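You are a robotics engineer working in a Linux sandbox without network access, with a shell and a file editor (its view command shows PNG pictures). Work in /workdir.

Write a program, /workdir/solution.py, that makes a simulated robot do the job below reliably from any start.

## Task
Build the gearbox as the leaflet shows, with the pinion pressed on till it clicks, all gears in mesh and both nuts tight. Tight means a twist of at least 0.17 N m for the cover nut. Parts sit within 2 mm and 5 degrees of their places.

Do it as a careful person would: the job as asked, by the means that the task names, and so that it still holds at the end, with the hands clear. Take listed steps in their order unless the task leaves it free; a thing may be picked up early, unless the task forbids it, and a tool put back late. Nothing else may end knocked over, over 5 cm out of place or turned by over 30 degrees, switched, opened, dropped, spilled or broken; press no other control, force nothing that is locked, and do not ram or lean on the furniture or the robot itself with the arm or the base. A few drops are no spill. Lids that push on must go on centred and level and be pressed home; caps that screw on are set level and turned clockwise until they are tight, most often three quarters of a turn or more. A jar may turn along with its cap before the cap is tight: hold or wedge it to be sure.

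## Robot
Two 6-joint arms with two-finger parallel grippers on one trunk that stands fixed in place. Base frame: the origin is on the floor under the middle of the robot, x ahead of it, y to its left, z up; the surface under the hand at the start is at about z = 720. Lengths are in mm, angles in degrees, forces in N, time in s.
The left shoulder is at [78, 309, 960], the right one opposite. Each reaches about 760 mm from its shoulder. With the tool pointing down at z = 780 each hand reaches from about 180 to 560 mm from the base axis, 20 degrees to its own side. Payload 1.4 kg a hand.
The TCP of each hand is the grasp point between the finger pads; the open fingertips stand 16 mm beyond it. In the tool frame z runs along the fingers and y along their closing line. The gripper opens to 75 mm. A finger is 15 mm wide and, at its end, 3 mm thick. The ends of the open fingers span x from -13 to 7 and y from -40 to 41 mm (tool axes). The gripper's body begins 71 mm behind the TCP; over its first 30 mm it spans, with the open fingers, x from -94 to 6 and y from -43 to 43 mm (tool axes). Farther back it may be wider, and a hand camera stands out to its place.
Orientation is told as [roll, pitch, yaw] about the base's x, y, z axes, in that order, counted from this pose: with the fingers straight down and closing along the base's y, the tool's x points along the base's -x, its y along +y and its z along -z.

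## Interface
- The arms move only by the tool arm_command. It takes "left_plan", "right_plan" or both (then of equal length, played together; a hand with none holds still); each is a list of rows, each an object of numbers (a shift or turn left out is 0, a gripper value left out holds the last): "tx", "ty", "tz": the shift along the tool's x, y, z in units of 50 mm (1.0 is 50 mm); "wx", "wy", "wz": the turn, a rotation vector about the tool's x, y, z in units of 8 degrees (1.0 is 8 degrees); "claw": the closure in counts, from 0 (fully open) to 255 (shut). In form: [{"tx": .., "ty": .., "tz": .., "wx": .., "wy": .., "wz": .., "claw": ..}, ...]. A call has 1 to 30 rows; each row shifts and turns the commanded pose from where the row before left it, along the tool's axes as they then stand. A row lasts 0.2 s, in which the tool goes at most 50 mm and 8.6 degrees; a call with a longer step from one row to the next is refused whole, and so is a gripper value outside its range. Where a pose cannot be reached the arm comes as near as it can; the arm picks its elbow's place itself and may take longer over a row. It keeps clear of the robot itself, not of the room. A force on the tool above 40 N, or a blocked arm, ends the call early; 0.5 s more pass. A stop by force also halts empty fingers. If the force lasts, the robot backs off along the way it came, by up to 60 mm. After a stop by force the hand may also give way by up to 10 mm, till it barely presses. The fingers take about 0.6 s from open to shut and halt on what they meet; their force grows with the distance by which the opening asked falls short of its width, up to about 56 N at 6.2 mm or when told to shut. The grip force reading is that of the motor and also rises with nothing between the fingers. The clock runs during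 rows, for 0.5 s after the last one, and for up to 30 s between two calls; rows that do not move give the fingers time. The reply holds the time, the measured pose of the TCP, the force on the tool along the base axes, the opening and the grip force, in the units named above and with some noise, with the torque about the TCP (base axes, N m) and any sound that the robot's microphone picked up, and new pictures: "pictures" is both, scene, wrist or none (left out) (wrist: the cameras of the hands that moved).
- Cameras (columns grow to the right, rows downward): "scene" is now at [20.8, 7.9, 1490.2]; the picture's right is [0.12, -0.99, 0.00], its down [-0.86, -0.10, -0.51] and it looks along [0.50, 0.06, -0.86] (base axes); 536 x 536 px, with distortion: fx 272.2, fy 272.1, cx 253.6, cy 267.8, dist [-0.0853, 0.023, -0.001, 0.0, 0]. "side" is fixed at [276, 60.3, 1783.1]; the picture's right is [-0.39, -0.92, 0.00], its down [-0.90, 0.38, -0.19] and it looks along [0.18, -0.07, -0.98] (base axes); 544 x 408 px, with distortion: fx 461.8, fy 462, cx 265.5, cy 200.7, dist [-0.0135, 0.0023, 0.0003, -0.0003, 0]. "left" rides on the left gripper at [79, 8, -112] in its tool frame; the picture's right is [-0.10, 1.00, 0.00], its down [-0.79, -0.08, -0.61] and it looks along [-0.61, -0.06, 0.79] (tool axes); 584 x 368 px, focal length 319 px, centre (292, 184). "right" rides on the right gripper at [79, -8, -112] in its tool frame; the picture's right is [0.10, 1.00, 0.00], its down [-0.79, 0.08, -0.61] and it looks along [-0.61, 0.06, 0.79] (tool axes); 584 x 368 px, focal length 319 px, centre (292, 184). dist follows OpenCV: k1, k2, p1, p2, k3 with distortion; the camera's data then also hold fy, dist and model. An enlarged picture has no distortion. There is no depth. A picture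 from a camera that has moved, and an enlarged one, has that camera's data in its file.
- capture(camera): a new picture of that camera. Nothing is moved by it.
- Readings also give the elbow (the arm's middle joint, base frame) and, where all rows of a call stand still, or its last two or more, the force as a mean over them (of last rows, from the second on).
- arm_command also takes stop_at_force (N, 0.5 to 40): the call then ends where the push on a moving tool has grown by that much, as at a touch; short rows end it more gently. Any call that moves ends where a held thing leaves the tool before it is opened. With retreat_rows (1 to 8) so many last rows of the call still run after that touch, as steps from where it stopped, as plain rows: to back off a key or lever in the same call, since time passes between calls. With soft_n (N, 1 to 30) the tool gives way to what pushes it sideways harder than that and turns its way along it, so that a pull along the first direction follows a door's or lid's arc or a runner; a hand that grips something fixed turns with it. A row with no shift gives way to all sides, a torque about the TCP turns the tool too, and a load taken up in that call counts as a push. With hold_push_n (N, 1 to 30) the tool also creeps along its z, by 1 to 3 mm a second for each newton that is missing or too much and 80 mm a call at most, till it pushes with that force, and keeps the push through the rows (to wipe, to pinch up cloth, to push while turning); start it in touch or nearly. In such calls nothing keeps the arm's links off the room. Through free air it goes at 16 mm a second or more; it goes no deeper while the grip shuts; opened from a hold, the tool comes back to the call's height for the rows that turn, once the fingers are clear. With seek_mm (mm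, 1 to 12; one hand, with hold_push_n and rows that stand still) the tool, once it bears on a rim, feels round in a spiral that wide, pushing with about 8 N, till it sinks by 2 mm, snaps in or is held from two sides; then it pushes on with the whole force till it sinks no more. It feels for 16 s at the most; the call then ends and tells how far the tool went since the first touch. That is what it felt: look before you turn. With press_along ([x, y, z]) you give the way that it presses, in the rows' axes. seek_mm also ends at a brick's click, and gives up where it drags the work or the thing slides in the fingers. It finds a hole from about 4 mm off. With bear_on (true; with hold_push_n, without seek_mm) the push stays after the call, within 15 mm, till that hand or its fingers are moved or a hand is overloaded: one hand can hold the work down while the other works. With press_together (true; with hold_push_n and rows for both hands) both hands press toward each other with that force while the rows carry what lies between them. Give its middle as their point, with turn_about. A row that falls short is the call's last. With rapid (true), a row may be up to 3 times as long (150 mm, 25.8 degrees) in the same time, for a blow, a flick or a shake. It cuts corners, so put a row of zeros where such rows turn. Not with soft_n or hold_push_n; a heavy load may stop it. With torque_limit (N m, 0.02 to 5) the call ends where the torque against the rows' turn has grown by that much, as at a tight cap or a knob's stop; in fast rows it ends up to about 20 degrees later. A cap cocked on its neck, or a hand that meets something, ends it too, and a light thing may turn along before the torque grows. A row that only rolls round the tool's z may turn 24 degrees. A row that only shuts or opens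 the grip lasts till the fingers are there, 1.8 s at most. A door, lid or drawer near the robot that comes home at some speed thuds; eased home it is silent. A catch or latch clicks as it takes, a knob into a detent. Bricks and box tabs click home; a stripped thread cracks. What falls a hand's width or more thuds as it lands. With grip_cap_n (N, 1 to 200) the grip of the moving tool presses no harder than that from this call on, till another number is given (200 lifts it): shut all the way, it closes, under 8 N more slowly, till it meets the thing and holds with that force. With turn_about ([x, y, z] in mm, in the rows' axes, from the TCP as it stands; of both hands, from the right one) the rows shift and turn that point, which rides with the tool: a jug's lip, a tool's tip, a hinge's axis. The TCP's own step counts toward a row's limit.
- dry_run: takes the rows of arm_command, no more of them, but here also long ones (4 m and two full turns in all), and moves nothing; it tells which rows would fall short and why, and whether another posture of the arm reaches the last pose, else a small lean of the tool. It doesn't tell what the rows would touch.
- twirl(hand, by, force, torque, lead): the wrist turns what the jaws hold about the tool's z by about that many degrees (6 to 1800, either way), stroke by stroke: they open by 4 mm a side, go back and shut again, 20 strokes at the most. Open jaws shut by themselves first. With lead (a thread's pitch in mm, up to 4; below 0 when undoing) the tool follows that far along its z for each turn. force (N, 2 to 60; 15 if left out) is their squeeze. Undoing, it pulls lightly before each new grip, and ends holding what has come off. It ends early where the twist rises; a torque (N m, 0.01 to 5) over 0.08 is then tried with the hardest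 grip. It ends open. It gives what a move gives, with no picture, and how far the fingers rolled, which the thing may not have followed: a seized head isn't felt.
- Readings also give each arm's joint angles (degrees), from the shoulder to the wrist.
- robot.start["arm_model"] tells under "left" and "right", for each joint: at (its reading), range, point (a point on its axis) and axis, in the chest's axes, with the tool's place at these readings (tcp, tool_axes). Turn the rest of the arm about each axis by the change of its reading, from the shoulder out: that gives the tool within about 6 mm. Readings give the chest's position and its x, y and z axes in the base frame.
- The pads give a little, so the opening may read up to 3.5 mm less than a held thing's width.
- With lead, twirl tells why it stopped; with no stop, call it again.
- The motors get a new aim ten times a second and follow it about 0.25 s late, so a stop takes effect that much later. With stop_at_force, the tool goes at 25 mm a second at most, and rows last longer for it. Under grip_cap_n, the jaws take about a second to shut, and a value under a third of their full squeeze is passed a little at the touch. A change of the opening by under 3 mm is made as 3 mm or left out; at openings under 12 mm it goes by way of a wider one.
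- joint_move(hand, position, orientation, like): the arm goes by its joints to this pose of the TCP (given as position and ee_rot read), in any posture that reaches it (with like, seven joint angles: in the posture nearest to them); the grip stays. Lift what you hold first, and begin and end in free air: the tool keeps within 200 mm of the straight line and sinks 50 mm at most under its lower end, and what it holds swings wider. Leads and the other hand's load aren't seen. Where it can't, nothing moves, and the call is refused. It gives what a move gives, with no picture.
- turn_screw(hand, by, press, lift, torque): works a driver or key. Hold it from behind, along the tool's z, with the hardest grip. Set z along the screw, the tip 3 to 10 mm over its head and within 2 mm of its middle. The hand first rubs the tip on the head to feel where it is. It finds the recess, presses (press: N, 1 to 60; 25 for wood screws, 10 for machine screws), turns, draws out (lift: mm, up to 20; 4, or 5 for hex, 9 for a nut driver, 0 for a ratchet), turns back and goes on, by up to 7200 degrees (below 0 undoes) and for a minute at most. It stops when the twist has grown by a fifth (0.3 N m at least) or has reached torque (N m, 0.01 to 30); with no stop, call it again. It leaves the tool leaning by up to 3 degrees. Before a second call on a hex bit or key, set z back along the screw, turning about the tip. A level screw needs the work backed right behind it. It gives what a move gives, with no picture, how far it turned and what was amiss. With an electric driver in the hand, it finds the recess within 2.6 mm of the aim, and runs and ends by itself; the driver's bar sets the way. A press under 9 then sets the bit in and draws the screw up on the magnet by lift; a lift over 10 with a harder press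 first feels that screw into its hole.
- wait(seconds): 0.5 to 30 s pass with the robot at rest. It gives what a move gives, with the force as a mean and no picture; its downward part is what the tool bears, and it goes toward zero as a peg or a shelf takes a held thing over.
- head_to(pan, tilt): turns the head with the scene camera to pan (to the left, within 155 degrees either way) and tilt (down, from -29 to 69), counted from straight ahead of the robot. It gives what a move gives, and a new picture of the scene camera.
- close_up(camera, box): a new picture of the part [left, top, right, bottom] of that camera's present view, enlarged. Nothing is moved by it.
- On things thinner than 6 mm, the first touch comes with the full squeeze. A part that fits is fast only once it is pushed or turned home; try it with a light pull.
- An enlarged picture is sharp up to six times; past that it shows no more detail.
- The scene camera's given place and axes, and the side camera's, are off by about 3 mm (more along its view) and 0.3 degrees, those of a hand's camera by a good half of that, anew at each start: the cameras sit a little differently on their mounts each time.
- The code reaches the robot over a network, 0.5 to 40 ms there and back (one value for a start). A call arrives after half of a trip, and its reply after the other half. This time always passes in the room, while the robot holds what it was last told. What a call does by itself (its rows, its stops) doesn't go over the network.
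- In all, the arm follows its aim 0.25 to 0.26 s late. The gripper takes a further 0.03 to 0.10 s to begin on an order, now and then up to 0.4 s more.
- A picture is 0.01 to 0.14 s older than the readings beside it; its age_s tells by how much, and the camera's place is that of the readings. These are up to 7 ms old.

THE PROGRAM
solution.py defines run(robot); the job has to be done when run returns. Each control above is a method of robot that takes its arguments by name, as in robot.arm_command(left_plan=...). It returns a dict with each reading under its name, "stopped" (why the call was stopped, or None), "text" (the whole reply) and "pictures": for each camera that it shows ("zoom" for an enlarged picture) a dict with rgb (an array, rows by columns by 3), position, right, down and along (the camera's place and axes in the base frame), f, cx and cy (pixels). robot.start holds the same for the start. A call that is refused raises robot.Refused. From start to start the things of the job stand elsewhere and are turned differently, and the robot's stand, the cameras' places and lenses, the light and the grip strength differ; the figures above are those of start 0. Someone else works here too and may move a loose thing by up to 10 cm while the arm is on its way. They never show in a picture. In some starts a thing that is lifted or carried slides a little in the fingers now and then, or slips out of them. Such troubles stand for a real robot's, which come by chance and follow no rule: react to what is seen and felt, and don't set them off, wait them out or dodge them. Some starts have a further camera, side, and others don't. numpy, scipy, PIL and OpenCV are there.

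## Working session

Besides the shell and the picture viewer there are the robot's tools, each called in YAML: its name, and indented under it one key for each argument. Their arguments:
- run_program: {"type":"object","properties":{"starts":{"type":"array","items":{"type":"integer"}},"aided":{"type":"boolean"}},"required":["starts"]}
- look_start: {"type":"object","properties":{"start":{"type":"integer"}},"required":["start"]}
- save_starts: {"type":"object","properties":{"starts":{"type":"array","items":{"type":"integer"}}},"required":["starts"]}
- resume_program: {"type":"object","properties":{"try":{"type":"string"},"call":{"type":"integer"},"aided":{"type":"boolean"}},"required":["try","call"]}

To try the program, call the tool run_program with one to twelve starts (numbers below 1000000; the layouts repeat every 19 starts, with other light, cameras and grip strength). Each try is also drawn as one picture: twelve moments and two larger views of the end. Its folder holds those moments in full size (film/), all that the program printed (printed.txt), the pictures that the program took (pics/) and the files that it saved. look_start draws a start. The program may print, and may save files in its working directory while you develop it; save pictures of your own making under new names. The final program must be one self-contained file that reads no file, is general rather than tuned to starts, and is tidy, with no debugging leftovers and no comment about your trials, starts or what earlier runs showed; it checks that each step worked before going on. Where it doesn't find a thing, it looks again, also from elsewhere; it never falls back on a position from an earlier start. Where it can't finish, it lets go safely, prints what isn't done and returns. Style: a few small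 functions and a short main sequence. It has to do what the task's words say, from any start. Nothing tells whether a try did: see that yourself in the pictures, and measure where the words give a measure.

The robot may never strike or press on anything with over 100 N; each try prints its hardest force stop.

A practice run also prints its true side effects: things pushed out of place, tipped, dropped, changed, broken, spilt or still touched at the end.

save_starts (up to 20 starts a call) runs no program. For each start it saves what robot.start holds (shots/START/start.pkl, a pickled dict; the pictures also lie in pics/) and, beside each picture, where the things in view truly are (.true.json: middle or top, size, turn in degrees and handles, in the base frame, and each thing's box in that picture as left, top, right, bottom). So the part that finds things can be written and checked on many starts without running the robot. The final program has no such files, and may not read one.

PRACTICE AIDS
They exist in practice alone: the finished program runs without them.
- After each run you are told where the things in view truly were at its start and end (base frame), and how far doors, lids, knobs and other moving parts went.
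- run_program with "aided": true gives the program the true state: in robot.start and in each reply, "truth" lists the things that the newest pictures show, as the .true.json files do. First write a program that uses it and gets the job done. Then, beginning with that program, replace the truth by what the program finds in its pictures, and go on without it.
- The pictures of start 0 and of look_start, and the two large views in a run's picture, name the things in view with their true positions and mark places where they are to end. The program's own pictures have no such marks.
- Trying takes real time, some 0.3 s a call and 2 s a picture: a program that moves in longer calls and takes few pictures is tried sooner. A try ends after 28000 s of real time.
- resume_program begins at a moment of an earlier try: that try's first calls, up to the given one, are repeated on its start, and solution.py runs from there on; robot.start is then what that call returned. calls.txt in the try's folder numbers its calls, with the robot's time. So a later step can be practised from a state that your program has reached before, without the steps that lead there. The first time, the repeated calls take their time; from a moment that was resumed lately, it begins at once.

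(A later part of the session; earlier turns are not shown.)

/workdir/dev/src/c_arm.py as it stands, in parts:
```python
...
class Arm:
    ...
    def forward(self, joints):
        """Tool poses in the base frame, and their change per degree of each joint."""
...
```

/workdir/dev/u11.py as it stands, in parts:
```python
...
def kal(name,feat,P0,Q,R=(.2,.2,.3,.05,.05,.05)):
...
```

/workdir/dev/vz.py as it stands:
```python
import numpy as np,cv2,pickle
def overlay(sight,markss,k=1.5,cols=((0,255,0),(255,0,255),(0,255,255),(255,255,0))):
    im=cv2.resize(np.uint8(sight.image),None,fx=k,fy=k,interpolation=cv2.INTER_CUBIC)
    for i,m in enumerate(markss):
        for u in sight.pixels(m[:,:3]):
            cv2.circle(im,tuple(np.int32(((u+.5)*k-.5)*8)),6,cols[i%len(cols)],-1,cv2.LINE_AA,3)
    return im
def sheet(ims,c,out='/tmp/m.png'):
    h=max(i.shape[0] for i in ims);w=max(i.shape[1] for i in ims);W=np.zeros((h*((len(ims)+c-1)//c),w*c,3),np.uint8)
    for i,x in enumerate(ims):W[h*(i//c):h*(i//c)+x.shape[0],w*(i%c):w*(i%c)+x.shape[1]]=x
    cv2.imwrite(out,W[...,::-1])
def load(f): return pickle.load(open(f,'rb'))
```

```bash
cd /workdir/dev; cat src/e_steps.py src/f_main.py
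```

```text
# ---------------------------------------------------------------- taking and setting down

FLEX = 1.5      # how much deeper than the truth the joints read while the hand bears on something


def travel(bench, arm, goal, opening=None):
    """Rises, crosses the bench and stops high over the goal."""
    for other in bench.arms:
        if other is not arm:
            bench.park(other)
    arm.rise()
    arm.move(raised(goal, max(CARRY + arm.hang - goal[2, 3], 25)), claw=None if opening is None else claw_for(opening))


def settle(arm, goal, within):
    """Moves to the goal and corrects by the joints' readings."""
    arm.move(goal, 6)
    for _ in range(4):
        if norm(arm.miss(goal, TIP)[:3]) < within:
            break
        arm.trim(goal, TIP, np.array([1, 1, 1, .7, .7, .7]))


def pick(bench, part):
    """Takes a part from where it rests; returns the arm that holds it."""
    arm, grip = bench.plan(part)
    travel(bench, arm, part.stance @ grip, part.width + 14)
    bench.look(arm)
    clear, places = min(part.height, 45) - part.grip + 6, []
    for height, reach in ((clear + 18, 8), (clear, 3), (0, 3), (0, 3), (0, 3)):
        if height:
            arm.move(raised(part.stance @ grip, height), 15)
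        else:
            settle(arm, part.stance @ grip, 1.2)
        if bench.refind(bench.look(arm), part, reach):
            places.append(part.pose[:3, 3].copy())
        elif height:
            raise Setback(f'the {part.name} is not where it was')
        part.pose[:3, 3] = np.median(places[:3], 0)
        if norm(arm.miss(part.stance @ grip, TIP)[:3]) < 1.8:
            break
    arm.set_opening(0)
    sight = bench.look(arm)
    arm.load, arm.grasp = part, inv(arm.pose) @ part.pose
    arm.hold = arm.grasp = frame([0, -apply(arm.grasp, [0, 0, part.grip])[1], 0]) @ arm.grasp
    if not arm.holding:
        raise Setback(f'the fingers missed the {part.name}')
    bench.check_hold(sight, arm, (.4, .3, .2, .2, .5, 4))
    arm.grasp = arm.hold
    arm.move(raised(arm.pose, 25), 6)
    return arm


def seat_goal(bench, arm, yaw, height):
    """The tool pose that holds the load upright over its seat."""
    return bench.housing.pose @ arm.load.seat @ upright(z=height, yaw=yaw) @ inv(arm.hold)


def offset_of(bench, arm):
    """Where the load's foot is, counted from its seat."""
    return (inv(bench.housing.pose @ arm.load.seat) @ arm.pose @ arm.hold)[:3, 3]


def meshing_yaw(bench, sight, part, yaw):
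    """The nearest yaw at which a gear's teeth stand over the gaps of the gear that drives it."""
    gears = [gear for gear in bench.parts if gear.solids[0].teeth]
    if part not in gears[1:]:
        return yaw
    driver, teeth = gears[gears.index(part) - 1], part.solids[0].teeth
    bench.refind(sight, driver, 1)
    return yaw + wrap(-yaw_of(inv(bench.housing.pose) @ driver.pose) * 12 / teeth - yaw, 360 / teeth)


def offer(bench, arm):
    """Brings the load to high over its pin or hole; returns the yaw at which it is to go on."""
    part = arm.load
    yaws, cost = bench.setting_effort(arm, part, arm.hold)
    yaw = yaws[np.argmin(cost)]
    travel(bench, arm, seat_goal(bench, arm, yaw, part.entry))
    sight = bench.look(arm)
    bench.check_hold(sight, arm)
    return meshing_yaw(bench, sight, part, yaw)


def feel(bench, arm):
    """Bears on the rim and nudges the load toward its hole; tells whether it sank in."""
    started = arm.load.entry - (1 if arm.load.name == 'nut' else 3)
    arm.press(5)
    for _ in range(8):
        offset = offset_of(bench, arm)
        if offset[2] < started - FLEX or norm(offset[:2]) > 5:
            break
        arm.lean(arm.wind_up([*-.45 * unit(offset[:2]), 0, 0, 0, 0]))
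    bench.look(arm)
    return offset_of(bench, arm)[2] < started


def enter(bench, arm, yaw):
    """Starts the load on its pin or in its hole. The camera judges distance least well, so later tries vary it."""
    part = arm.load
    for farther in (0, 0, 2, -4, 6, -8, 4):
        arm.grasp = frame(farther * unit(TIP - arm.mount[:3, 3])) @ arm.grasp
        for _ in range(3):
            arm.move(seat_goal(bench, arm, yaw, part.entry + 7), 8)
            bench.check_hold(bench.look(arm), arm)
            if norm(offset_of(bench, arm) - [0, 0, part.entry + 7]) < 5:
                break
        for _ in range(3):
            arm.move(seat_goal(bench, arm, yaw, part.entry - 3), 3, free=False)
            if offset_of(bench, arm)[2] < part.entry + 1:
                break
        if norm(offset_of(bench, arm)[:2]) < 4 and feel(bench, arm):
            return
        arm.press(0)
    part.failed.append(yaw_of(arm.pose @ FINGERS_DOWN))
    raise Setback(f'the {part.name} does not find its hole')


def lower(bench, arm, yaw):
    """Slides the load down to its seat, turning it to and fro where it is held up."""
    for turn in (0, 0, 5, -5, 9, -9):
        arm.move(seat_goal(bench, arm, yaw + turn, -2), 6, free=False)
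        arm.press(5)
        bench.check_hold(bench.look(arm), arm)
        if offset_of(bench, arm)[2] < (3 if arm.load.name == 'pinion' else 1):
            return
    raise Setback(f'the {arm.load.name} does not go down')


def press_home(bench, arm):
    for push in (12, 16, 20, 23, 26):
        if 'snap' in arm.press(push)['text']:
            return
    raise Setback('the pinion does not click')


def release(arm):
    part = arm.load
    arm.press(0)
    part.pose, arm.load = arm.pose @ arm.hold, None
    arm.set_opening(part.width + 7)
    arm.move(raised(arm.pose, 25), 6)


def put_on(bench, arm):
    """Sets the load in its place and checks that it stays there."""
    part = arm.load
    yaw = offer(bench, arm)
    enter(bench, arm, yaw)
    if part.name == 'nut':
        swing(bench, arm, part, arm.pose, -50, 5, free=False)
    else:
        lower(bench, arm, yaw)
    if part.name == 'pinion':
        press_home(bench, arm)
    release(arm)
    if bench.height_of(bench.look(arm), part) > (part.entry if part.name == 'nut' else 2.5):
        raise Setback(f'the {part.name} stands too high')
    part.placed = True


# ---------------------------------------------------------------- the nuts

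PITCH = 1
SNUG, TIGHT = .15, .25      # N m


def swing(bench, arm, nut, pose, angle, pace, **options):
    """Turns the hand from the pose about the nut's stud, along the thread, at pace degrees a row."""
    stud = bench.housing.pose @ nut.seat
    turns = angle * ramp(abs(angle) / pace)
    poses = np.array([stud @ upright(z=PITCH * turn / 360, yaw=turn) @ inv(stud) @ pose for turn in turns])
    return arm.follow(arm.inverse(arm.work @ poses, arm.posture(poses))[0], rapid=pace > 8, **options)


def meets_twist(bench, arm, nut, angle, pace, limit):
    """Turns the gripped nut clockwise; tells whether the twist rose to the limit on the way."""
    try:
        reply = swing(bench, arm, nut, arm.pose, -angle, pace, free=False, torque_limit=limit)
    except Setback as stop:
        if 'torque' not in str(stop):
            raise
        return True
    return reply[arm.side + '_torque'][2] > limit


def grip_nut(bench, arm, nut, start):
    """Shuts the fingers on a nut on its stud; returns how far it still has to go down."""
    height = bench.height_of(bench.look(arm), nut)
    if norm(arm.miss(raised(start, height), TIP)[:3]) > 2.7:
        settle(arm, raised(start, height), 2)
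    arm.set_opening(0)
    if abs(arm.opening - nut.width) > 3:
        raise Setback('the fingers missed the nut')
    return height


def tighten(bench, nut):
    """Runs a nut down stroke by stroke, and with a fresh grip turns it slowly till it is tight."""
    arm, start, angle = bench.plan_strokes(nut)
    height, snug = nut.pose[2, 3] - nut.seat[2, 3], False
    travel(bench, arm, start, nut.width + 12)
    for lift in (15, 0):
        bench.look(arm)
        arm.move(raised(start, height + lift), 8)
    for _ in range(int(1.5 * 360 * nut.entry / PITCH / angle)):
        height = grip_nut(bench, arm, nut, start)
        if snug and height < 2:
            nut.tight = snug = meets_twist(bench, arm, nut, 40, 2, TIGHT)
        else:
            snug = meets_twist(bench, arm, nut, angle, 14, SNUG)
        arm.set_opening(nut.width + 12)
        if nut.tight:
            return arm.move(raised(arm.pose, 25), 6)
        back = wrap(yaw_of(start @ inv(arm.pose)) - 150) + 150
        stud = bench.housing.pose @ nut.seat
        swing(bench, arm, nut, stud @ upright(z=height - back / 180, yaw=-back) @ inv(stud) @ start, back, 15)
    raise Setback('the nut does not get tight')


# ---------------------------------------------------------------- the job

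def recover(bench, part):
    """Gets the hands clear after a setback and, unless the part is still held, sees anew where everything is."""
    for arm in bench.arms:
        if arm.load and not arm.holding:
            arm.load.pose, arm.load = None, None
        if not arm.load and arm.opening < part.width + 5:
            arm.set_opening(part.width + 7)
        arm.rise()
    if not any(arm.load for arm in bench.arms):
        bench.survey()


def build_in(bench, part):
    """Does the leaflet's step for one part, trying again after a setback."""
    for attempt in range(6):
        try:
            if attempt:
                recover(bench, part)
            if not part.placed:
                put_on(bench, next((arm for arm in bench.arms if arm.load), None) or pick(bench, part))
            if part.name == 'nut':
                tighten(bench, part)
            return
        except Setback as setback:
            print(f'Setback with the {part.name}: {setback}.')
    raise Setback(f'the {part.name} could not be built in')


def run(robot):
    bench = Bench(robot)
    try:
        bench.set_up()
        for part in bench.parts:
            build_in(bench, part)
        print('The gearbox is built.')
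    except Setback as setback:
        print(f'Not finished: {setback}.')
    for arm in bench.arms:
        bench.park(arm)
```

```bash
cd /workdir/dev; cat devtail.py; cat lk.py; cat ed.py; cat x7.py
```

```text
# ================================================================ development hooks
import pickle, time, os
np.set_printoptions(precision=2, suppress=True, linewidth=200)
LOGF = None
def log(*a):
    global LOGF
    LOGF = LOGF or open('dev.log', 'w')
    print(*a, file=LOGF, flush=True)
class Proxy:
    def __init__(s, robot, n=0):
        s._r = robot; s.start = robot.start; s.Refused = robot.Refused; s.n = n; s.calls = []; s.time = 0; s.truth = {}
    def __getattr__(s, name):
        f = getattr(s._r, name)
        def call(**k):
            r = f(**k); s.n += 1; s.time = r.get('time', s.time)
            s.calls.append((s.n, name, k, {a: b for a, b in r.items() if a != 'pictures'}))
            if r.get('truth'): s.truth = r['truth']
            return r
        return call
def overlay(sight, markss, k=1.5, cols=((0,255,0),(255,0,255),(0,255,255),(255,255,0))):
    im = cv2.resize(np.uint8(sight.image), None, fx=k, fy=k, interpolation=cv2.INTER_CUBIC)
    for i, m in enumerate(markss):
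        for u in sight.pixels(m[:, :3]):
            cv2.circle(im, tuple(np.int32(((u+.5)*k-.5)*8)), 4, cols[min(i, 3)], -1, cv2.LINE_AA, 3)
    return im
def hook(cls, name):
    f = getattr(cls, name)
    def deco(g):
        setattr(cls, name, lambda self, *a, **k: g(f, self, *a, **k))
    return deco
def stamp(r): return '[%d %.0f]' % (r.n, r.time)
def state(b):
    return dict(work=b.work, housing=b.housing.pose, parts=[{k: v for k, v in p.__dict__.items() if k in ('pose', 'placed', 'stand', 'tight', 'failed')} for p in b.parts],
                arms=[dict({k: v for k, v in a.__dict__.items() if k not in ('robot', 'load', 'reply')}, load=b.parts.index(a.load) if a.load else None) for a in b.arms])
def save(b, tag):
    os.makedirs('st', exist_ok=True); pickle.dump(state(b), open('st/%s_%d.pkl' % (tag, b.robot.n), 'wb')); log(stamp(b.robot), 'STATE', tag)
def restore(robot, f):
    s = pickle.load(open(f, 'rb')); b = Bench.__new__(Bench); r = Proxy(robot, int(f[:-4].split('_')[-1]))
    r.start = pickle.load(open(os.path.dirname(f) + '/start.pkl', 'rb')); Bench.__init__(b, r)
    os.makedirs('st', exist_ok=True); pickle.dump(r.start, open('st/start.pkl', 'wb'))
    b.work = s['work']; b.housing.pose = s['housing']
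    for p, d in zip(b.parts, s['parts']): p.__dict__.update(d)
    for a, d in zip(b.arms, s['arms']): a.__dict__.update({k: v for k, v in d.items() if k != 'friction'}); a.load = None if d['load'] is None else b.parts[d['load']]
    return b
def begin(robot):
    os.makedirs('st', exist_ok=True); pickle.dump(dict(robot.start), open('st/start.pkl', 'wb'))
    return Bench(Proxy(robot))
def finish(b):
    pickle.dump(b.robot.calls, open('calls.pkl', 'wb')); pickle.dump(MOVES, open('moves.pkl', 'wb'))
def snap(b, sight, part=None, tag=''):
    os.makedirs('ov', exist_ok=True)
    ms = [np.vstack([sight.marks(x, b.bodies) for x in (b.board, b.housing)])] + ([sight.marks(part, b.bodies)] if part else [])
    cv2.imwrite('ov/%03d%s.jpg' % (b.robot.n, tag), overlay(sight, ms)[..., ::-1])
MOVES = []
@hook(Bench, 'align')
def _(f, b, sight, pivot, doubt):
    r = f(b, sight, pivot, doubt); b.lastfit = r; return r
@hook(Bench, 'look')
def _(f, b, arm):
    before = arm.pose; st = state(b); s = f(b, arm); d = untwist(arm.pose @ inv(before)); d[:3] = apply(arm.pose, TIP) - apply(before, TIP)
    log(stamp(b.robot), 'look', arm.side[0], 'q%.2f' % b.lastfit.quality, 'sd%.2f' % norm(b.lastfit.spread[:3]), 'corr', d, 'tip', apply(arm.pose, TIP), *(['load', untwist(arm.pose @ arm.hold)] if arm.load else []))
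    os.makedirs('lk', exist_ok=True); pickle.dump((st, arm.side, np.uint8(s.image), s.focal, s.centre, state(b)), open('lk/%03d.pkl' % b.robot.n, 'wb'))
    snap(b, s, arm.load); return s
@hook(Sight, 'find')
def _(f, s, *a):
    r = f(s, *a); Sight.last = r; return r
@hook(Bench, 'refind')
def _(f, b, sight, part, *a):
    r = f(b, sight, part, *a); q = Sight.last; log('    refind', part.name, 'q%.2f' % q.quality, q.pose is not None and untwist(q.pose), '' if r else 'NOT THERE'); snap(b, sight, part); return r
@hook(Bench, 'height_of')
def _(f, b, sight, part):
    r = f(b, sight, part); log('    height', part.name, round(r, 2), near(b, part)); return r
@hook(Bench, 'seek')
def _(f, b, part, *a):
    r = f(b, part, *a); log('    seek', part.name, part.pose is not None and untwist(part.pose)); return r
@hook(Bench, 'head_sights')
def _(f, b):
    r = f(b); os.makedirs('lk', exist_ok=True); pickle.dump((state(b), [(np.uint8(x.image), x.camera, x.focal, x.centre) for x in r]), open('lk/head_%03d.pkl' % b.robot.n, 'wb')); return r
@hook(Bench, 'plan')
def _(f, b, part):
    r = f(b, part); log('=====', part.name, r[0].side, 'tilt %.0f' % (180 - lean_of(r[1])), 'heading %.0f' % yaw_of(part.stance @ r[1] @ FINGERS_DOWN)); return r
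@hook(Bench, 'plan_strokes')
def _(f, b, part):
    r = f(b, part); log('===== strokes', r[0].side, 'tilt %.0f' % (180 - lean_of(r[1])), 'heading %.0f' % yaw_of(r[1] @ FINGERS_DOWN), r[2]); return r
def near(b, part):
    t = [x for x in truth(b, part.name.split()[-1]) if part.pose is not None]
    return min(t, key=lambda x: norm(np.array(x[1:4]) - part.pose[:3, 3]))[1:] if t else ''
@hook(Bench, 'check_hold')
def _(f, b, sight, arm, *a):
    before, g = arm.pose @ arm.hold, arm.grasp; r = f(b, sight, arm, *a); now = arm.pose @ arm.hold; d = untwist(now @ inv(before)); d[:3] = (now - before)[:3, 3]
    b.bodies; log('    hold q%.2f/%.2f' % (r[0].quality, r[1].quality), 'SLID' if g is not arm.grasp else '', 'change', d, 'mid', apply(now, [0, 0, arm.load.height / 2])[:2], 'foot %.1f lean %.1f' % (now[2, 3], lean_of(now)), 'true', near(b, arm.load)); snap(b, sight, arm.load); return r
@hook(Bench, 'calibrate')
def _(f, b, arm):
    r = f(b, arm); log('mount', arm.side, r.quality, untwist(r.pose)); return r
@hook(Arm, 'follow')
def _(f, a, path, free=True, **k):
    m0, l0, j0, p0 = a.motors, a.lag, a.joints, a.play; r = f(a, path, free, **k)
    MOVES.append((a.robot.n, a.side, free, m0, l0, p0, np.array(path) - j0, a.motors, a.lag, a.joints - j0))
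    log(stamp(a.robot), 'move n%d' % len(path), 'want', path[-1] - j0, 'err', a.joints - path[-1], 'mm', a.forward(a.joints)[0][:3, 3] - a.forward(path[-1])[0][:3, 3], *([] if free else ['lag', a.lag]), said(r))
    return r
@hook(Arm, 'set_opening')
def _(f, a, w):
    f(a, w); r = a.reply; log(stamp(a.robot), 'open', w, '->', a.opening, r[a.side + '_grip_force'], said(r)); return r
def said(r):
    keys = ('time:', 'left_', 'right_', 'chest', 'head pan', 'left joints', 'right joints', 'stops so far')
    return ' '.join(l for l in r['text'].split('\n') if not l.startswith(keys))[:300]
def force(a):
    r = a.reply; return 'F%s T%s' % (r.get(a.side + '_mean force', r[a.side + '_force']), r[a.side + '_torque'])
@hook(Arm, 'press')
def _(f, a, push, *k, **kk):
    r = f(a, push, *k, **kk); log(stamp(a.robot), 'press', push, *k, *kk.values(), 'at', untwist(a.pose @ a.hold if a.load else a.pose @ frame(TIP) @ FINGERS_DOWN), force(a), said(r)); return r
@hook(Arm, 'lean')
def _(f, a, ch):
    r = f(a, ch)
    if np.abs(ch[1:3]).max() < .3: log(stamp(a.robot), '  lean', 'at', untwist(a.pose @ a.hold if a.load else a.pose @ frame(TIP) @ FINGERS_DOWN), force(a), said(r))
    return r
def truth(b, name=''):
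    W = inv(b.work); h = [t for t in b.robot.truth if 'housing' in t['name']]
    o = np.array(h[0]['centre'][:2] + [740]) if h else b.work[:3, 3]
    return [(t['name'], *(np.array(t['centre']) - o)[:2].tolist(), t['foot_top_z'][0] - 740, t['yaw'], t['tilt']) for t in b.robot.truth if name.split()[0] in t['name'] and 'housing' not in t['name'] and 'foot_top_z' in t]
def wrapf(name):
    f = globals()[name]
    def g(*a, **k):
        b = a[0] if isinstance(a[0], Bench) else None
        log('--', name)
        if name in ('pick', 'put_on', 'tighten', 'recover'): save(b, name)
        try: r = f(*a, **k)
        except Setback as e:
            if not hasattr(e, 'told'): e.told = 1; log('SETBACK in', name, e)
            raise
        if name in ('offer', 'feel', 'meets_twist'): log('--', name, '->', r, *([force(a[1]), a[1].reply['stopped']] if name == 'meets_twist' else []))
        return r
    globals()[name] = g
for n_ in ('pick', 'offer', 'enter', 'feel', 'lower', 'release', 'put_on', 'tighten', 'recover', 'meets_twist'): wrapf(n_)
clean_run = run
def run(robot):
    os.makedirs('st', exist_ok=True); pickle.dump(dict(robot.start), open('st/start.pkl', 'wb')); r = Proxy(robot)
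    try: clean_run(r)
    finally: pickle.dump(r.calls, open('calls.pkl', 'wb'))
def go_on(robot, f):
    b = restore(robot, f)
    try:
        for p in b.parts:
            if not p.placed or (p.name == 'nut' and not p.tight): build_in(b, p)
        for a in b.arms: b.park(a)
        print('done')
    except Setback as e: print(e)
    finally: finish(b)
"""offline access to the looks of a run"""
import pickle, os, numpy as np, cv2, types
src=open('/workdir/dev/sol.py').read(); exec(src, globals())
from vz import overlay, sheet
def bench_at(run, n, after=True):
    d='/workdir/runs/%s/'%run
    st, side, im, f, c, st2 = pickle.load(open(d+'lk/%03d.pkl'%n,'rb'))
    r=types.SimpleNamespace(start=pickle.load(open(d+'st/start.pkl','rb')))
    b=Bench(r); s=st2 if after else st
    b.work=s['work']; b.housing.pose=s['housing']
    for p,x in zip(b.parts,s['parts']): p.__dict__.update(x)
    for a,x in zip(b.arms,s['arms']): a.__dict__.update({k:v for k,v in x.items() if k!='friction'}); a.load=None if x['load'] is None else b.parts[x['load']]
    a=[a for a in b.arms if a.side==side][0]
    pic=dict(rgb=im,f=f,cx=c[0]+.5,cy=c[1]+.5)
    return b,a,b.hand_sight(a,pic),pic
def crop(sight, markss, point, half=45, k=5):
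    u=sight.pixels(np.array(point,float)); x,y=np.int32(u)-half; x=max(x,0); y=max(y,0)
    big=cv2.resize(np.uint8(sight.image[y:y+2*half,x:x+2*half]),None,fx=k,fy=k,interpolation=cv2.INTER_CUBIC)
    for i,m in enumerate(markss):
        for q in sight.pixels(m[:,:3]):
            cv2.circle(big,tuple(np.int32(((q-[x,y]+.5)*k-.5)*8)),10,((0,255,0),(255,0,255),(0,255,255))[i],-1,cv2.LINE_AA,3)
    return big
def sub(f, old, new):
    s=open(f).read(); assert s.count(old)==1,(f,old,s.count(old)); open(f,'w').write(s.replace(old,new))
def between(f, a, b, new):
    s=open(f).read(); i=s.index(a); j=s.index(b,i) if b else len(s); open(f,'w').write(s[:i]+new+s[j:])
A,B,C,D,E,F=['/workdir/dev/src/'+n+'.py' for n in ('a_geometry','b_vision','c_arm','d_bench','e_steps','f_main')]
def run(robot): go_on(robot, "/workdir/runs/016_start12/st/placed_359.pkl")
```

```bash
cd /workdir/dev; cat u11.py; cat u10.py; cat vz.py; ls; ls ../runs; nproc; free -g
```

```text
import sys; sys.path.insert(0,'/workdir/dev')
from lk import *
np.set_printoptions(precision=2,suppress=True,linewidth=200)
data=pickle.load(open('looks.pkl','rb'))
def mk(d):
    A=Arm.__new__(Arm); A.__dict__.update(d); return A
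def resid(A,q,T):
    P=A.forward(q)[0]; r=untwist(T@inv(P)); r[:3]=T[:3,3]-P[:3,3]; return r
def tiperr(r,T): return r[:3]+np.radians(np.cross(r[3:],T[:3,:3]@TIP))
def report(name,E):
    E=np.array(E); out=name.ljust(28)
    for lo,hi in ((0,8),(8,25),(25,60),(60,999)):
        m=(E[:,0]>=lo)&(E[:,0]<hi); e=E[m,1]; out+=' | n%d rms %.2f p95 %.1f max %.1f'%(m.sum(),np.sqrt((e**2).mean()),np.percentile(e,95),e.max())
    print(out)
def kal(name,feat,P0,Q,R=(.2,.2,.3,.05,.05,.05)):
    E=[]
    for run,side,st,d,seq in data:
        A=mk(d); th=np.zeros(len(P0)); P=np.diag(np.array(P0,float)**2); last=None
        for n,q,T,free,load,mot in seq:
            H=feat(A,q); r=resid(A,q,T)-H@th
            if last is not None:
                g=norm(q-last); P=P+np.diag(Q(g)**2)
                if free and lastfree: E.append((g,norm(tiperr(r,T))))
            K=P@H.T@inv(H@P@H.T+np.diag(np.array(R)**2)); th=th+K@r; P=P-K@H@P; last=q; lastfree=free
    report(name,E)
if __name__=='__main__':
    E=[]
    for run,side,st,d,seq in data:
        A=mk(d)
        for a,b in zip(seq,seq[1:]):
            if a[3] and b[3]:
                e=A.inverse(a[2],a[1])[0]-a[1]; E.append((norm(b[1]-a[1]),norm(tiperr(resid(A,b[1]+e,b[2]),b[2]))))
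    report('joint offsets (now)',E)
    J=lambda A,q:A.forward(q)[1]; I=np.eye(6)
    kal('cartesian last',lambda A,q:I,[9]*6,lambda g:np.full(6,9.))
    f1=lambda A,q:np.c_[J(A,q),I[:,:3]]
    kal('joint+shift',f1,[2]*6+[5]*3,lambda g:np.r_[[.1]*6,[.7]*3]*np.sqrt(1+g/10))
    f2=lambda A,q:np.c_[J(A,q),I[:,:3],J(A,q)*J(A,q)[2]/5]
    kal('+sag',f2,[2]*6+[5]*3+[1]*6,lambda g:np.r_[[.1]*6,[.7]*3,[0]*6]*np.sqrt(1+g/10))
    kal('+sag lowQ',f2,[2]*6+[5]*3+[1]*6,lambda g:np.r_[[.04]*6,[.3]*3,[0]*6]*np.sqrt(1+g/10))
    def f3(A,q):
        j=J(A,q); return np.c_[j,I[:,:3],j*j[2]/5,j*np.sin(np.radians(q)),j*np.cos(np.radians(q))]
    kal('+sag+sin',f3,[2]*6+[5]*3+[1]*6+[1]*12,lambda g:np.r_[[.04]*6,[.3]*3,[0]*18]*np.sqrt(1+g/10))
    def f4(A,q):
        j=J(A,q); return np.c_[j,I[:,:3],np.kron(np.r_[(q-[0,45,60,60,90,0])/50],I)]
    kal('linear',f4,[2]*6+[5]*3+[5,5,5,1,1,1]*6,lambda g:np.r_[[.04]*6,[.3]*3,[0]*36]*np.sqrt(1+g/10))
import sys,glob; sys.path.insert(0,'/workdir/dev')
from lk import *
data=[]
for run in ('026_start22','026_start19','026_start26','026_start21','016_start12'):
    d='/workdir/runs/%s/'%run; st=pickle.load(open(d+'st/start.pkl','rb')); calls={c[0]:c for c in pickle.load(open(d+'calls.pkl','rb'))}
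    arms={s:Arm(types.SimpleNamespace(start=st),s) for s in ('left','right')}; seq={'left':[],'right':[]}
    for f in sorted(glob.glob(d+'lk/[0-9]*.pkl')):
        s0,side,im,_,_,s1=pickle.load(open(f,'rb')); x=[a for a in s1['arms'] if a['side']==side][0]; A=arms[side]
        q=x['motors']-x['play']; seq[side].append((int(f[-7:-4]),q,A.forward(q+x['error'])[0],x['free'],x['load'],x['motors']))
    for s in seq: data.append((run,s,{k:v for k,v in st.items() if k!='pictures'},{k:v for k,v in arms[s].__dict__.items() if k not in('robot','reply')},seq[s]))
pickle.dump(data,open('looks.pkl','wb')); print([(d[0],d[1],len(d[4])) for d in data])
import numpy as np,cv2,pickle
def overlay(sight,markss,k=1.5,cols=((0,255,0),(255,0,255),(0,255,255),(255,255,0))):
    im=cv2.resize(np.uint8(sight.image),None,fx=k,fy=k,interpolation=cv2.INTER_CUBIC)
    for i,m in enumerate(markss):
        for u in sight.pixels(m[:,:3]):
            cv2.circle(im,tuple(np.int32(((u+.5)*k-.5)*8)),6,cols[i%len(cols)],-1,cv2.LINE_AA,3)
    return im
def sheet(ims,c,out='/tmp/m.png'):
    h=max(i.shape[0] for i in ims);w=max(i.shape[1] for i in ims);W=np.zeros((h*((len(ims)+c-1)//c),w*c,3),np.uint8)
    for i,x in enumerate(ims):W[h*(i//c):h*(i//c)+x.shape[0],w*(i%c):w*(i%c)+x.shape[1]]=x
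    cv2.imwrite(out,W[...,::-1])
def load(f): return pickle.load(open(f,'rb'))
__pycache__
base0.py
devtail.py
ed.py
kin.py
lk.py
looks.pkl
mk.sh
mont.py
mount_left.pkl
mount_right.pkl
ortho.py
poses.pkl
poses2.pkl
sol.py
src
src_v1
t1.py
t2.py
t3.py
t4.py
t5.py
t6.py
t7.py
t8.py
t9.py
u1.py
u10.py
u11.py
u2.py
u3.py
u4.py
u5.py
u6.py
u7.py
u8.py
u9.py
vis0.py
vz.py
x0.py
x1.py
x2.py
x3.py
x4.py
x5.py
x6.py
x7.py
001_start0
003_start0
004_start12
005_start0
005_start12
005_start9
006_start12
007_start1
007_start11
007_start15
007_start3
007_start4
007_start7
008_start12
008_start3
009_start12
010_start12
010_start3
011_start3
012_start3
013_start12
013_start3
014_start3
015_start3
016_start12
016_start3
017_start12
018_start12
019_start12
020_start12
021_start12
022_start12
023_start12
024_start12
025_start12
026_start19
026_start21
026_start22
026_start26
2
               total        used        free      shared  buff/cache   available
Mem:               3           0           3           0           0           3
Swap:              0           0           0
```

View /workdir/start0/pics/000_scene.png

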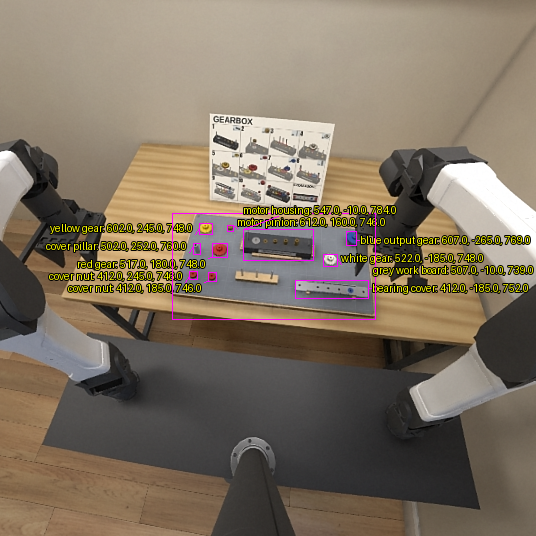

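```bash
cd /workdir/dev; cat > u12.py <<'EOF'
from u11 import *
J=lambda A,q:A.forward(q)[1]; I=np.eye(6)
f1=lambda A,q:np.c_[J(A,q),I[:,:3]]
f2=lambda A,q:np.c_[J(A,q),I[:,:3],J(A,q)*J(A,q)[2]/5]
tiny=[.01]*6
for qj,qs in ((.1,.7),(.05,.5),(.03,.5),(.05,1),(.2,1)):
    kal('j+s %g %g'%(qj,qs),f1,[2]*6+[5]*3,lambda g:np.r_[[qj]*6,[qs]*3]*np.sqrt(1+g/10),tiny)
kal('j+s R',f1,[2]*6+[5]*3,lambda g:np.r_[[.1]*6,[.7]*3]*np.sqrt(1+g/10))
for qj,qs in ((.04,.3),(.06,.5),(.1,.7)):
    kal('sag %g %g'%(qj,qs),f2,[2]*6+[5]*3+[1]*6,lambda g:np.r_[[qj]*6,[qs]*3,[0]*6]*np.sqrt(1+g/10),tiny)
f5=lambda A,q:np.c_[J(A,q),I,J(A,q)*J(A,q)[2]/5]
for qj,qs,qr in ((.02,.4,.08),(.04,.5,.1),(0,.5,.1)):
    kal('sag6 %g %g'%(qj,qs),f5,[2]*6+[5]*3+[1]*3+[1]*6,lambda g:np.r_[[qj]*6,[qs]*3,[qr]*3,[0]*6]*np.sqrt(1+g/10),tiny)
EOF
python3 u11.py | cut -c1-200; python3 u12.py | cut -c1-200
```

```text
joint offsets (now)          | n287 rms 0.99 p95 2.2 max 3.5 | n92 rms 2.27 p95 4.7 max 8.0 | n49 rms 6.94 p95 12.5 max 15.8 | n49 rms 7.07 p95 11.0 max 18.1
cartesian last               | n287 rms 0.78 p95 1.8 max 3.0 | n92 rms 0.99 p95 1.6 max 3.1 | n49 rms 5.01 p95 9.8 max 10.7 | n49 rms 5.24 p95 9.5 max 12.4
joint+shift                  | n287 rms 0.77 p95 1.8 max 2.7 | n92 rms 0.92 p95 1.6 max 3.1 | n49 rms 2.34 p95 3.8 max 6.3 | n49 rms 2.25 p95 3.4 max 4.3
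+sag                         | n287 rms 0.78 p95 1.8 max 2.7 | n92 rms 0.91 p95 1.5 max 3.4 | n49 rms 2.23 p95 3.9 max 5.6 | n49 rms 1.78 p95 2.7 max 3.7
+sag lowQ                    | n287 rms 0.77 p95 1.7 max 2.9 | n92 rms 0.91 p95 1.5 max 3.7 | n49 rms 1.97 p95 3.5 max 5.7 | n49 rms 1.68 p95 3.0 max 3.7
+sag+sin                     | n287 rms 0.79 p95 1.9 max 2.9 | n92 rms 0.91 p95 1.7 max 3.8 | n49 rms 2.28 p95 4.5 max 5.8 | n49 rms 1.96 p95 3.9 max 4.9
linear                       | n287 rms 0.79 p95 1.9 max 2.8 | n92 rms 0.85 p95 1.6 max 2.8 | n49 rms 2.18 p95 4.5 max 4.8 | n49 rms 2.48 p95 3.7 max 8.8
j+s 0.1 0.7                  | n287 rms 0.78 p95 1.8 max 2.6 | n92 rms 0.92 p95 1.6 max 3.1 | n49 rms 2.33 p95 3.7 max 6.3 | n49 rms 2.25 p95 3.5 max 4.2
j+s 0.05 0.5                 | n287 rms 0.78 p95 1.8 max 2.6 | n92 rms 0.92 p95 1.6 max 3.1 | n49 rms 2.18 p95 3.6 max 6.3 | n49 rms 2.25 p95 3.5 max 4.2
j+s 0.03 0.5                 | n287 rms 0.78 p95 1.8 max 2.6 | n92 rms 0.93 p95 1.6 max 3.1 | n49 rms 2.13 p95 3.6 max 6.3 | n49 rms 2.32 p95 3.6 max 4.7
j+s 0.05 1                   | n287 rms 0.78 p95 1.8 max 2.6 | n92 rms 0.95 p95 1.7 max 3.2 | n49 rms 2.41 p95 3.8 max 6.3 | n49 rms 2.38 p95 3.5 max 4.7
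j+s 0.2 1                    | n287 rms 0.78 p95 1.8 max 2.6 | n92 rms 0.93 p95 1.6 max 3.2 | n49 rms 2.49 p95 4.1 max 6.3 | n49 rms 2.34 p95 3.5 max 4.3
j+s R                        | n287 rms 0.77 p95 1.8 max 2.7 | n92 rms 0.92 p95 1.6 max 3.1 | n49 rms 2.34 p95 3.8 max 6.3 | n49 rms 2.25 p95 3.4 max 4.3
sag 0.04 0.3                 | n287 rms 0.79 p95 1.9 max 2.6 | n92 rms 0.92 p95 1.5 max 3.6 | n49 rms 1.95 p95 3.5 max 5.7 | n49 rms 1.83 p95 3.6 max 4.1
sag 0.06 0.5                 | n287 rms 0.79 p95 1.9 max 2.6 | n92 rms 0.91 p95 1.5 max 3.5 | n49 rms 2.07 p95 3.6 max 5.7 | n49 rms 1.73 p95 3.1 max 3.8
sag 0.1 0.7                  | n287 rms 0.79 p95 1.9 max 2.6 | n92 rms 0.92 p95 1.5 max 3.3 | n49 rms 2.22 p95 3.9 max 5.6 | n49 rms 1.76 p95 2.8 max 3.7
sag6 0.02 0.4                | n287 rms 0.79 p95 1.9 max 2.7 | n92 rms 0.91 p95 1.5 max 3.6 | n49 rms 2.27 p95 4.5 max 5.5 | n49 rms 1.73 p95 3.1 max 3.9
sag6 0.04 0.5                | n287 rms 0.79 p95 1.9 max 2.7 | n92 rms 0.90 p95 1.5 max 3.5 | n49 rms 2.22 p95 4.4 max 5.2 | n49 rms 1.64 p95 2.7 max 3.3
sag6 0 0.5                   | n287 rms 0.79 p95 1.9 max 2.6 | n92 rms 0.92 p95 1.5 max 3.6 | n49 rms 2.35 p95 4.7 max 5.5 | n49 rms 1.78 p95 2.9 max 3.9
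```

```bash
cd /workdir/runs; grep -l "left the tool" */dev.log */printed.txt */calls.txt 2>/dev/null; grep -n -B8 -A3 "left the tool" */dev.log | cut -c1-260 | head -60
```

```text
016_start3/dev.log
016_start3/printed.txt
016_start3/dev.log-20-[16 41] move n1 want [ 0.    0.   -0.57  0.51  0.    0.08] err [ 0.    0.04  0.03  0.04  0.   -0.08] mm [-0.52  0.08 -0.59] 
016_start3/dev.log-21-[17 41] look l q0.85 sd0.14 corr [ 0.13  0.99 -0.65  0.01  0.06  0.11] tip [ 64.32 170.89   4.37]
016_start3/dev.log-22-[18 42] open 0 -> 19.3 53.0 
016_start3/dev.log-23-[19 42] look l q0.86 sd0.14 corr [ 0.2   0.28  0.25 -0.04 -0.03 -0.01] tip [ 64.31 171.01   4.77]
016_start3/dev.log-24-    refind pinion q0.73 [ 66.09 170.63   0.     0.98]
016_start3/dev.log-25-[20 44] move n7 want [ 0.01 -2.41 -1.26  3.67  0.    0.01] err [ 0.05  0.15  0.49 -0.46 -0.   -0.  ] mm [-1.33 -0.37 -3.47] 
016_start3/dev.log-26--- offer
016_start3/dev.log-27-[21 47] move n7 want [  0.03  -5.01 -11.41  16.42   0.01   0.02] err [-0.03 -0.34 -0.01  0.08 -0.01 -0.03] mm [0.31 0.22 3.12] 
016_start3/dev.log:28:SETBACK stopped in row 7 (left hand): the held thing left the tool; the commanded pose is now the measured one
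```

```bash
cd /workdir/runs; ls 026_start21; cat 026_start21/printed.txt; cat 026_start19/printed.txt; grep -E "meets_twist ->|height nut" 026_start21/dev.log | cut -c1-200 | head -70
```

```text
calls.pkl
calls.txt
dev.log
film
film.png
lk
ov
pics
printed.txt
solution.py
st
Setback with the white gear: the white gear is not where it was.
The gearbox is built.
Setback with the blue gear: the blue gear is nowhere to be seen.
Setback with the blue gear: the blue gear is not where it was.
The gearbox is built.
    height nut 5.59 (0.0, 97.0, 86.0, -98.0, 0)
    height nut 5.5 (0.0, 97.0, 86.0, -98.0, 0)
-- meets_twist -> False F[2.1, -1.1, 0.1] T[0.05, 0.18, 0.05] None
    height nut 5.14 (1.0, 97.0, 85.0, 62.0, 0)
-- meets_twist -> False F[2.0, 0.3, 0.0] T[-0.12, -0.1, 0.08] None
    height nut 4.78 (1.0, 97.0, 85.0, -138.0, 0)
-- meets_twist -> False F[-2.7, 1.6, -0.2] T[-0.17, -0.22, -0.02] None
    height nut 4.31 (0.0, 97.0, 84.0, 22.0, 0)
-- meets_twist -> False F[3.8, 0.2, 0.4] T[0.05, 0.11, 0.03] None
    height nut 3.79 (1.0, 97.0, 84.0, -177.0, 0)
-- meets_twist -> False F[0.6, 0.5, -0.4] T[-0.08, -0.21, 0.03] None
    height nut 3.27 (1.0, 97.0, 83.0, -17.0, 0)
-- meets_twist -> False F[2.0, 1.3, 0.2] T[0.05, 0.1, 0.02] None
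    height nut 2.61 (1.0, 97.0, 82.0, 144.0, 0)
-- meets_twist -> False F[2.4, 0.2, 0.0] T[0.06, 0.04, 0.01] None
    height nut 2.05 (1.0, 97.0, 82.0, -55.0, 0)
-- meets_twist -> False F[2.0, -1.5, 1.3] T[0.04, -0.23, 0.0] None
    height nut 1.48 (1.0, 97.0, 81.0, 107.0, 0)
-- meets_twist -> False F[3.0, -0.6, -0.4] T[0.28, 0.17, 0.02] None
    height nut 0.89 (1.0, 97.0, 81.0, -93.0, 0)
-- meets_twist -> False F[4.1, -1.8, 0.2] T[0.14, 0.15, 0.04] None
    height nut 0.09 (1.0, 97.0, 80.0, 68.0, 0)
-- meets_twist -> True F[0.9, 0.2, -0.4] T[-0.09, 0.11, -0.03] stopped in row 12 (left hand): the torque grew by the amount asked; the commanded pose is now the measured one
    height nut -0.31 (0.0, 97.0, 80.0, -59.0, 0)
-- meets_twist -> True F[0.2, 0.6, 0.1] T[-0.19, -0.13, -0.05] stopped in row 21 (left hand): the torque grew by the amount asked; the commanded pose is now the measured one
    height nut 5.47 (-1.0, -99.0, 86.0, -159.0, 0)
    height nut 6.81 (-1.0, -99.0, 86.0, -159.0, 0)
-- meets_twist -> False F[1.2, 3.0, -2.7] T[0.04, 0.05, 0.03] None
    height nut 6.27 (0.0, -99.0, 85.0, 2.0, 0)
-- meets_twist -> False F[-1.1, 0.0, 3.9] T[0.16, -0.27, 0.01] None
    height nut 5.37 (0.0, -99.0, 85.0, 163.0, 0)
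-- meets_twist -> False F[-0.4, -0.2, 0.1] T[0.03, -0.15, 0.06] None
    height nut 4.6 (0.0, -99.0, 84.0, -37.0, 0)
-- meets_twist -> False F[0.4, 1.8, -0.2] T[0.06, -0.2, 0.04] None
    height nut 3.64 (0.0, -99.0, 84.0, 123.0, 0)
-- meets_twist -> False F[0.2, 1.2, 0.2] T[0.06, -0.24, 0.1] None
    height nut 3.07 (0.0, -99.0, 83.0, -77.0, 0)
-- meets_twist -> False F[0.3, 2.0, -0.1] T[0.02, -0.01, 0.06] None
    height nut 2.56 (0.0, -99.0, 82.0, 83.0, 0)
-- meets_twist -> False F[1.3, 2.7, -0.8] T[-0.07, 0.17, 0.03] None
    height nut 2.08 (0.0, -99.0, 82.0, -116.0, 0)
-- meets_twist -> False F[0.8, 2.0, -0.8] T[0.13, -0.19, 0.05] None
    height nut 1.33 (0.0, -99.0, 81.0, 44.0, 0)
-- meets_twist -> False F[1.4, 2.4, 0.0] T[0.05, -0.06, 0.05] None
    height nut 0.96 (0.0, -99.0, 81.0, -155.0, 0)
-- meets_twist -> False F[0.5, 1.0, -1.5] T[0.18, -0.16, 0.02] None
    height nut 0.0 (0.0, -99.0, 80.0, 5.0, 0)
-- meets_twist -> True F[-0.6, -0.3, 0.4] T[-0.17, -0.06, -0.06] stopped in row 11 (right hand): the torque grew by the amount asked; the commanded pose is now the measured one
    height nut -0.19 (0.0, -99.0, 80.0, -120.0, 0)
-- meets_twist -> True F[-1.9, -0.1, -0.2] T[-0.03, -0.1, 0.36] None
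```

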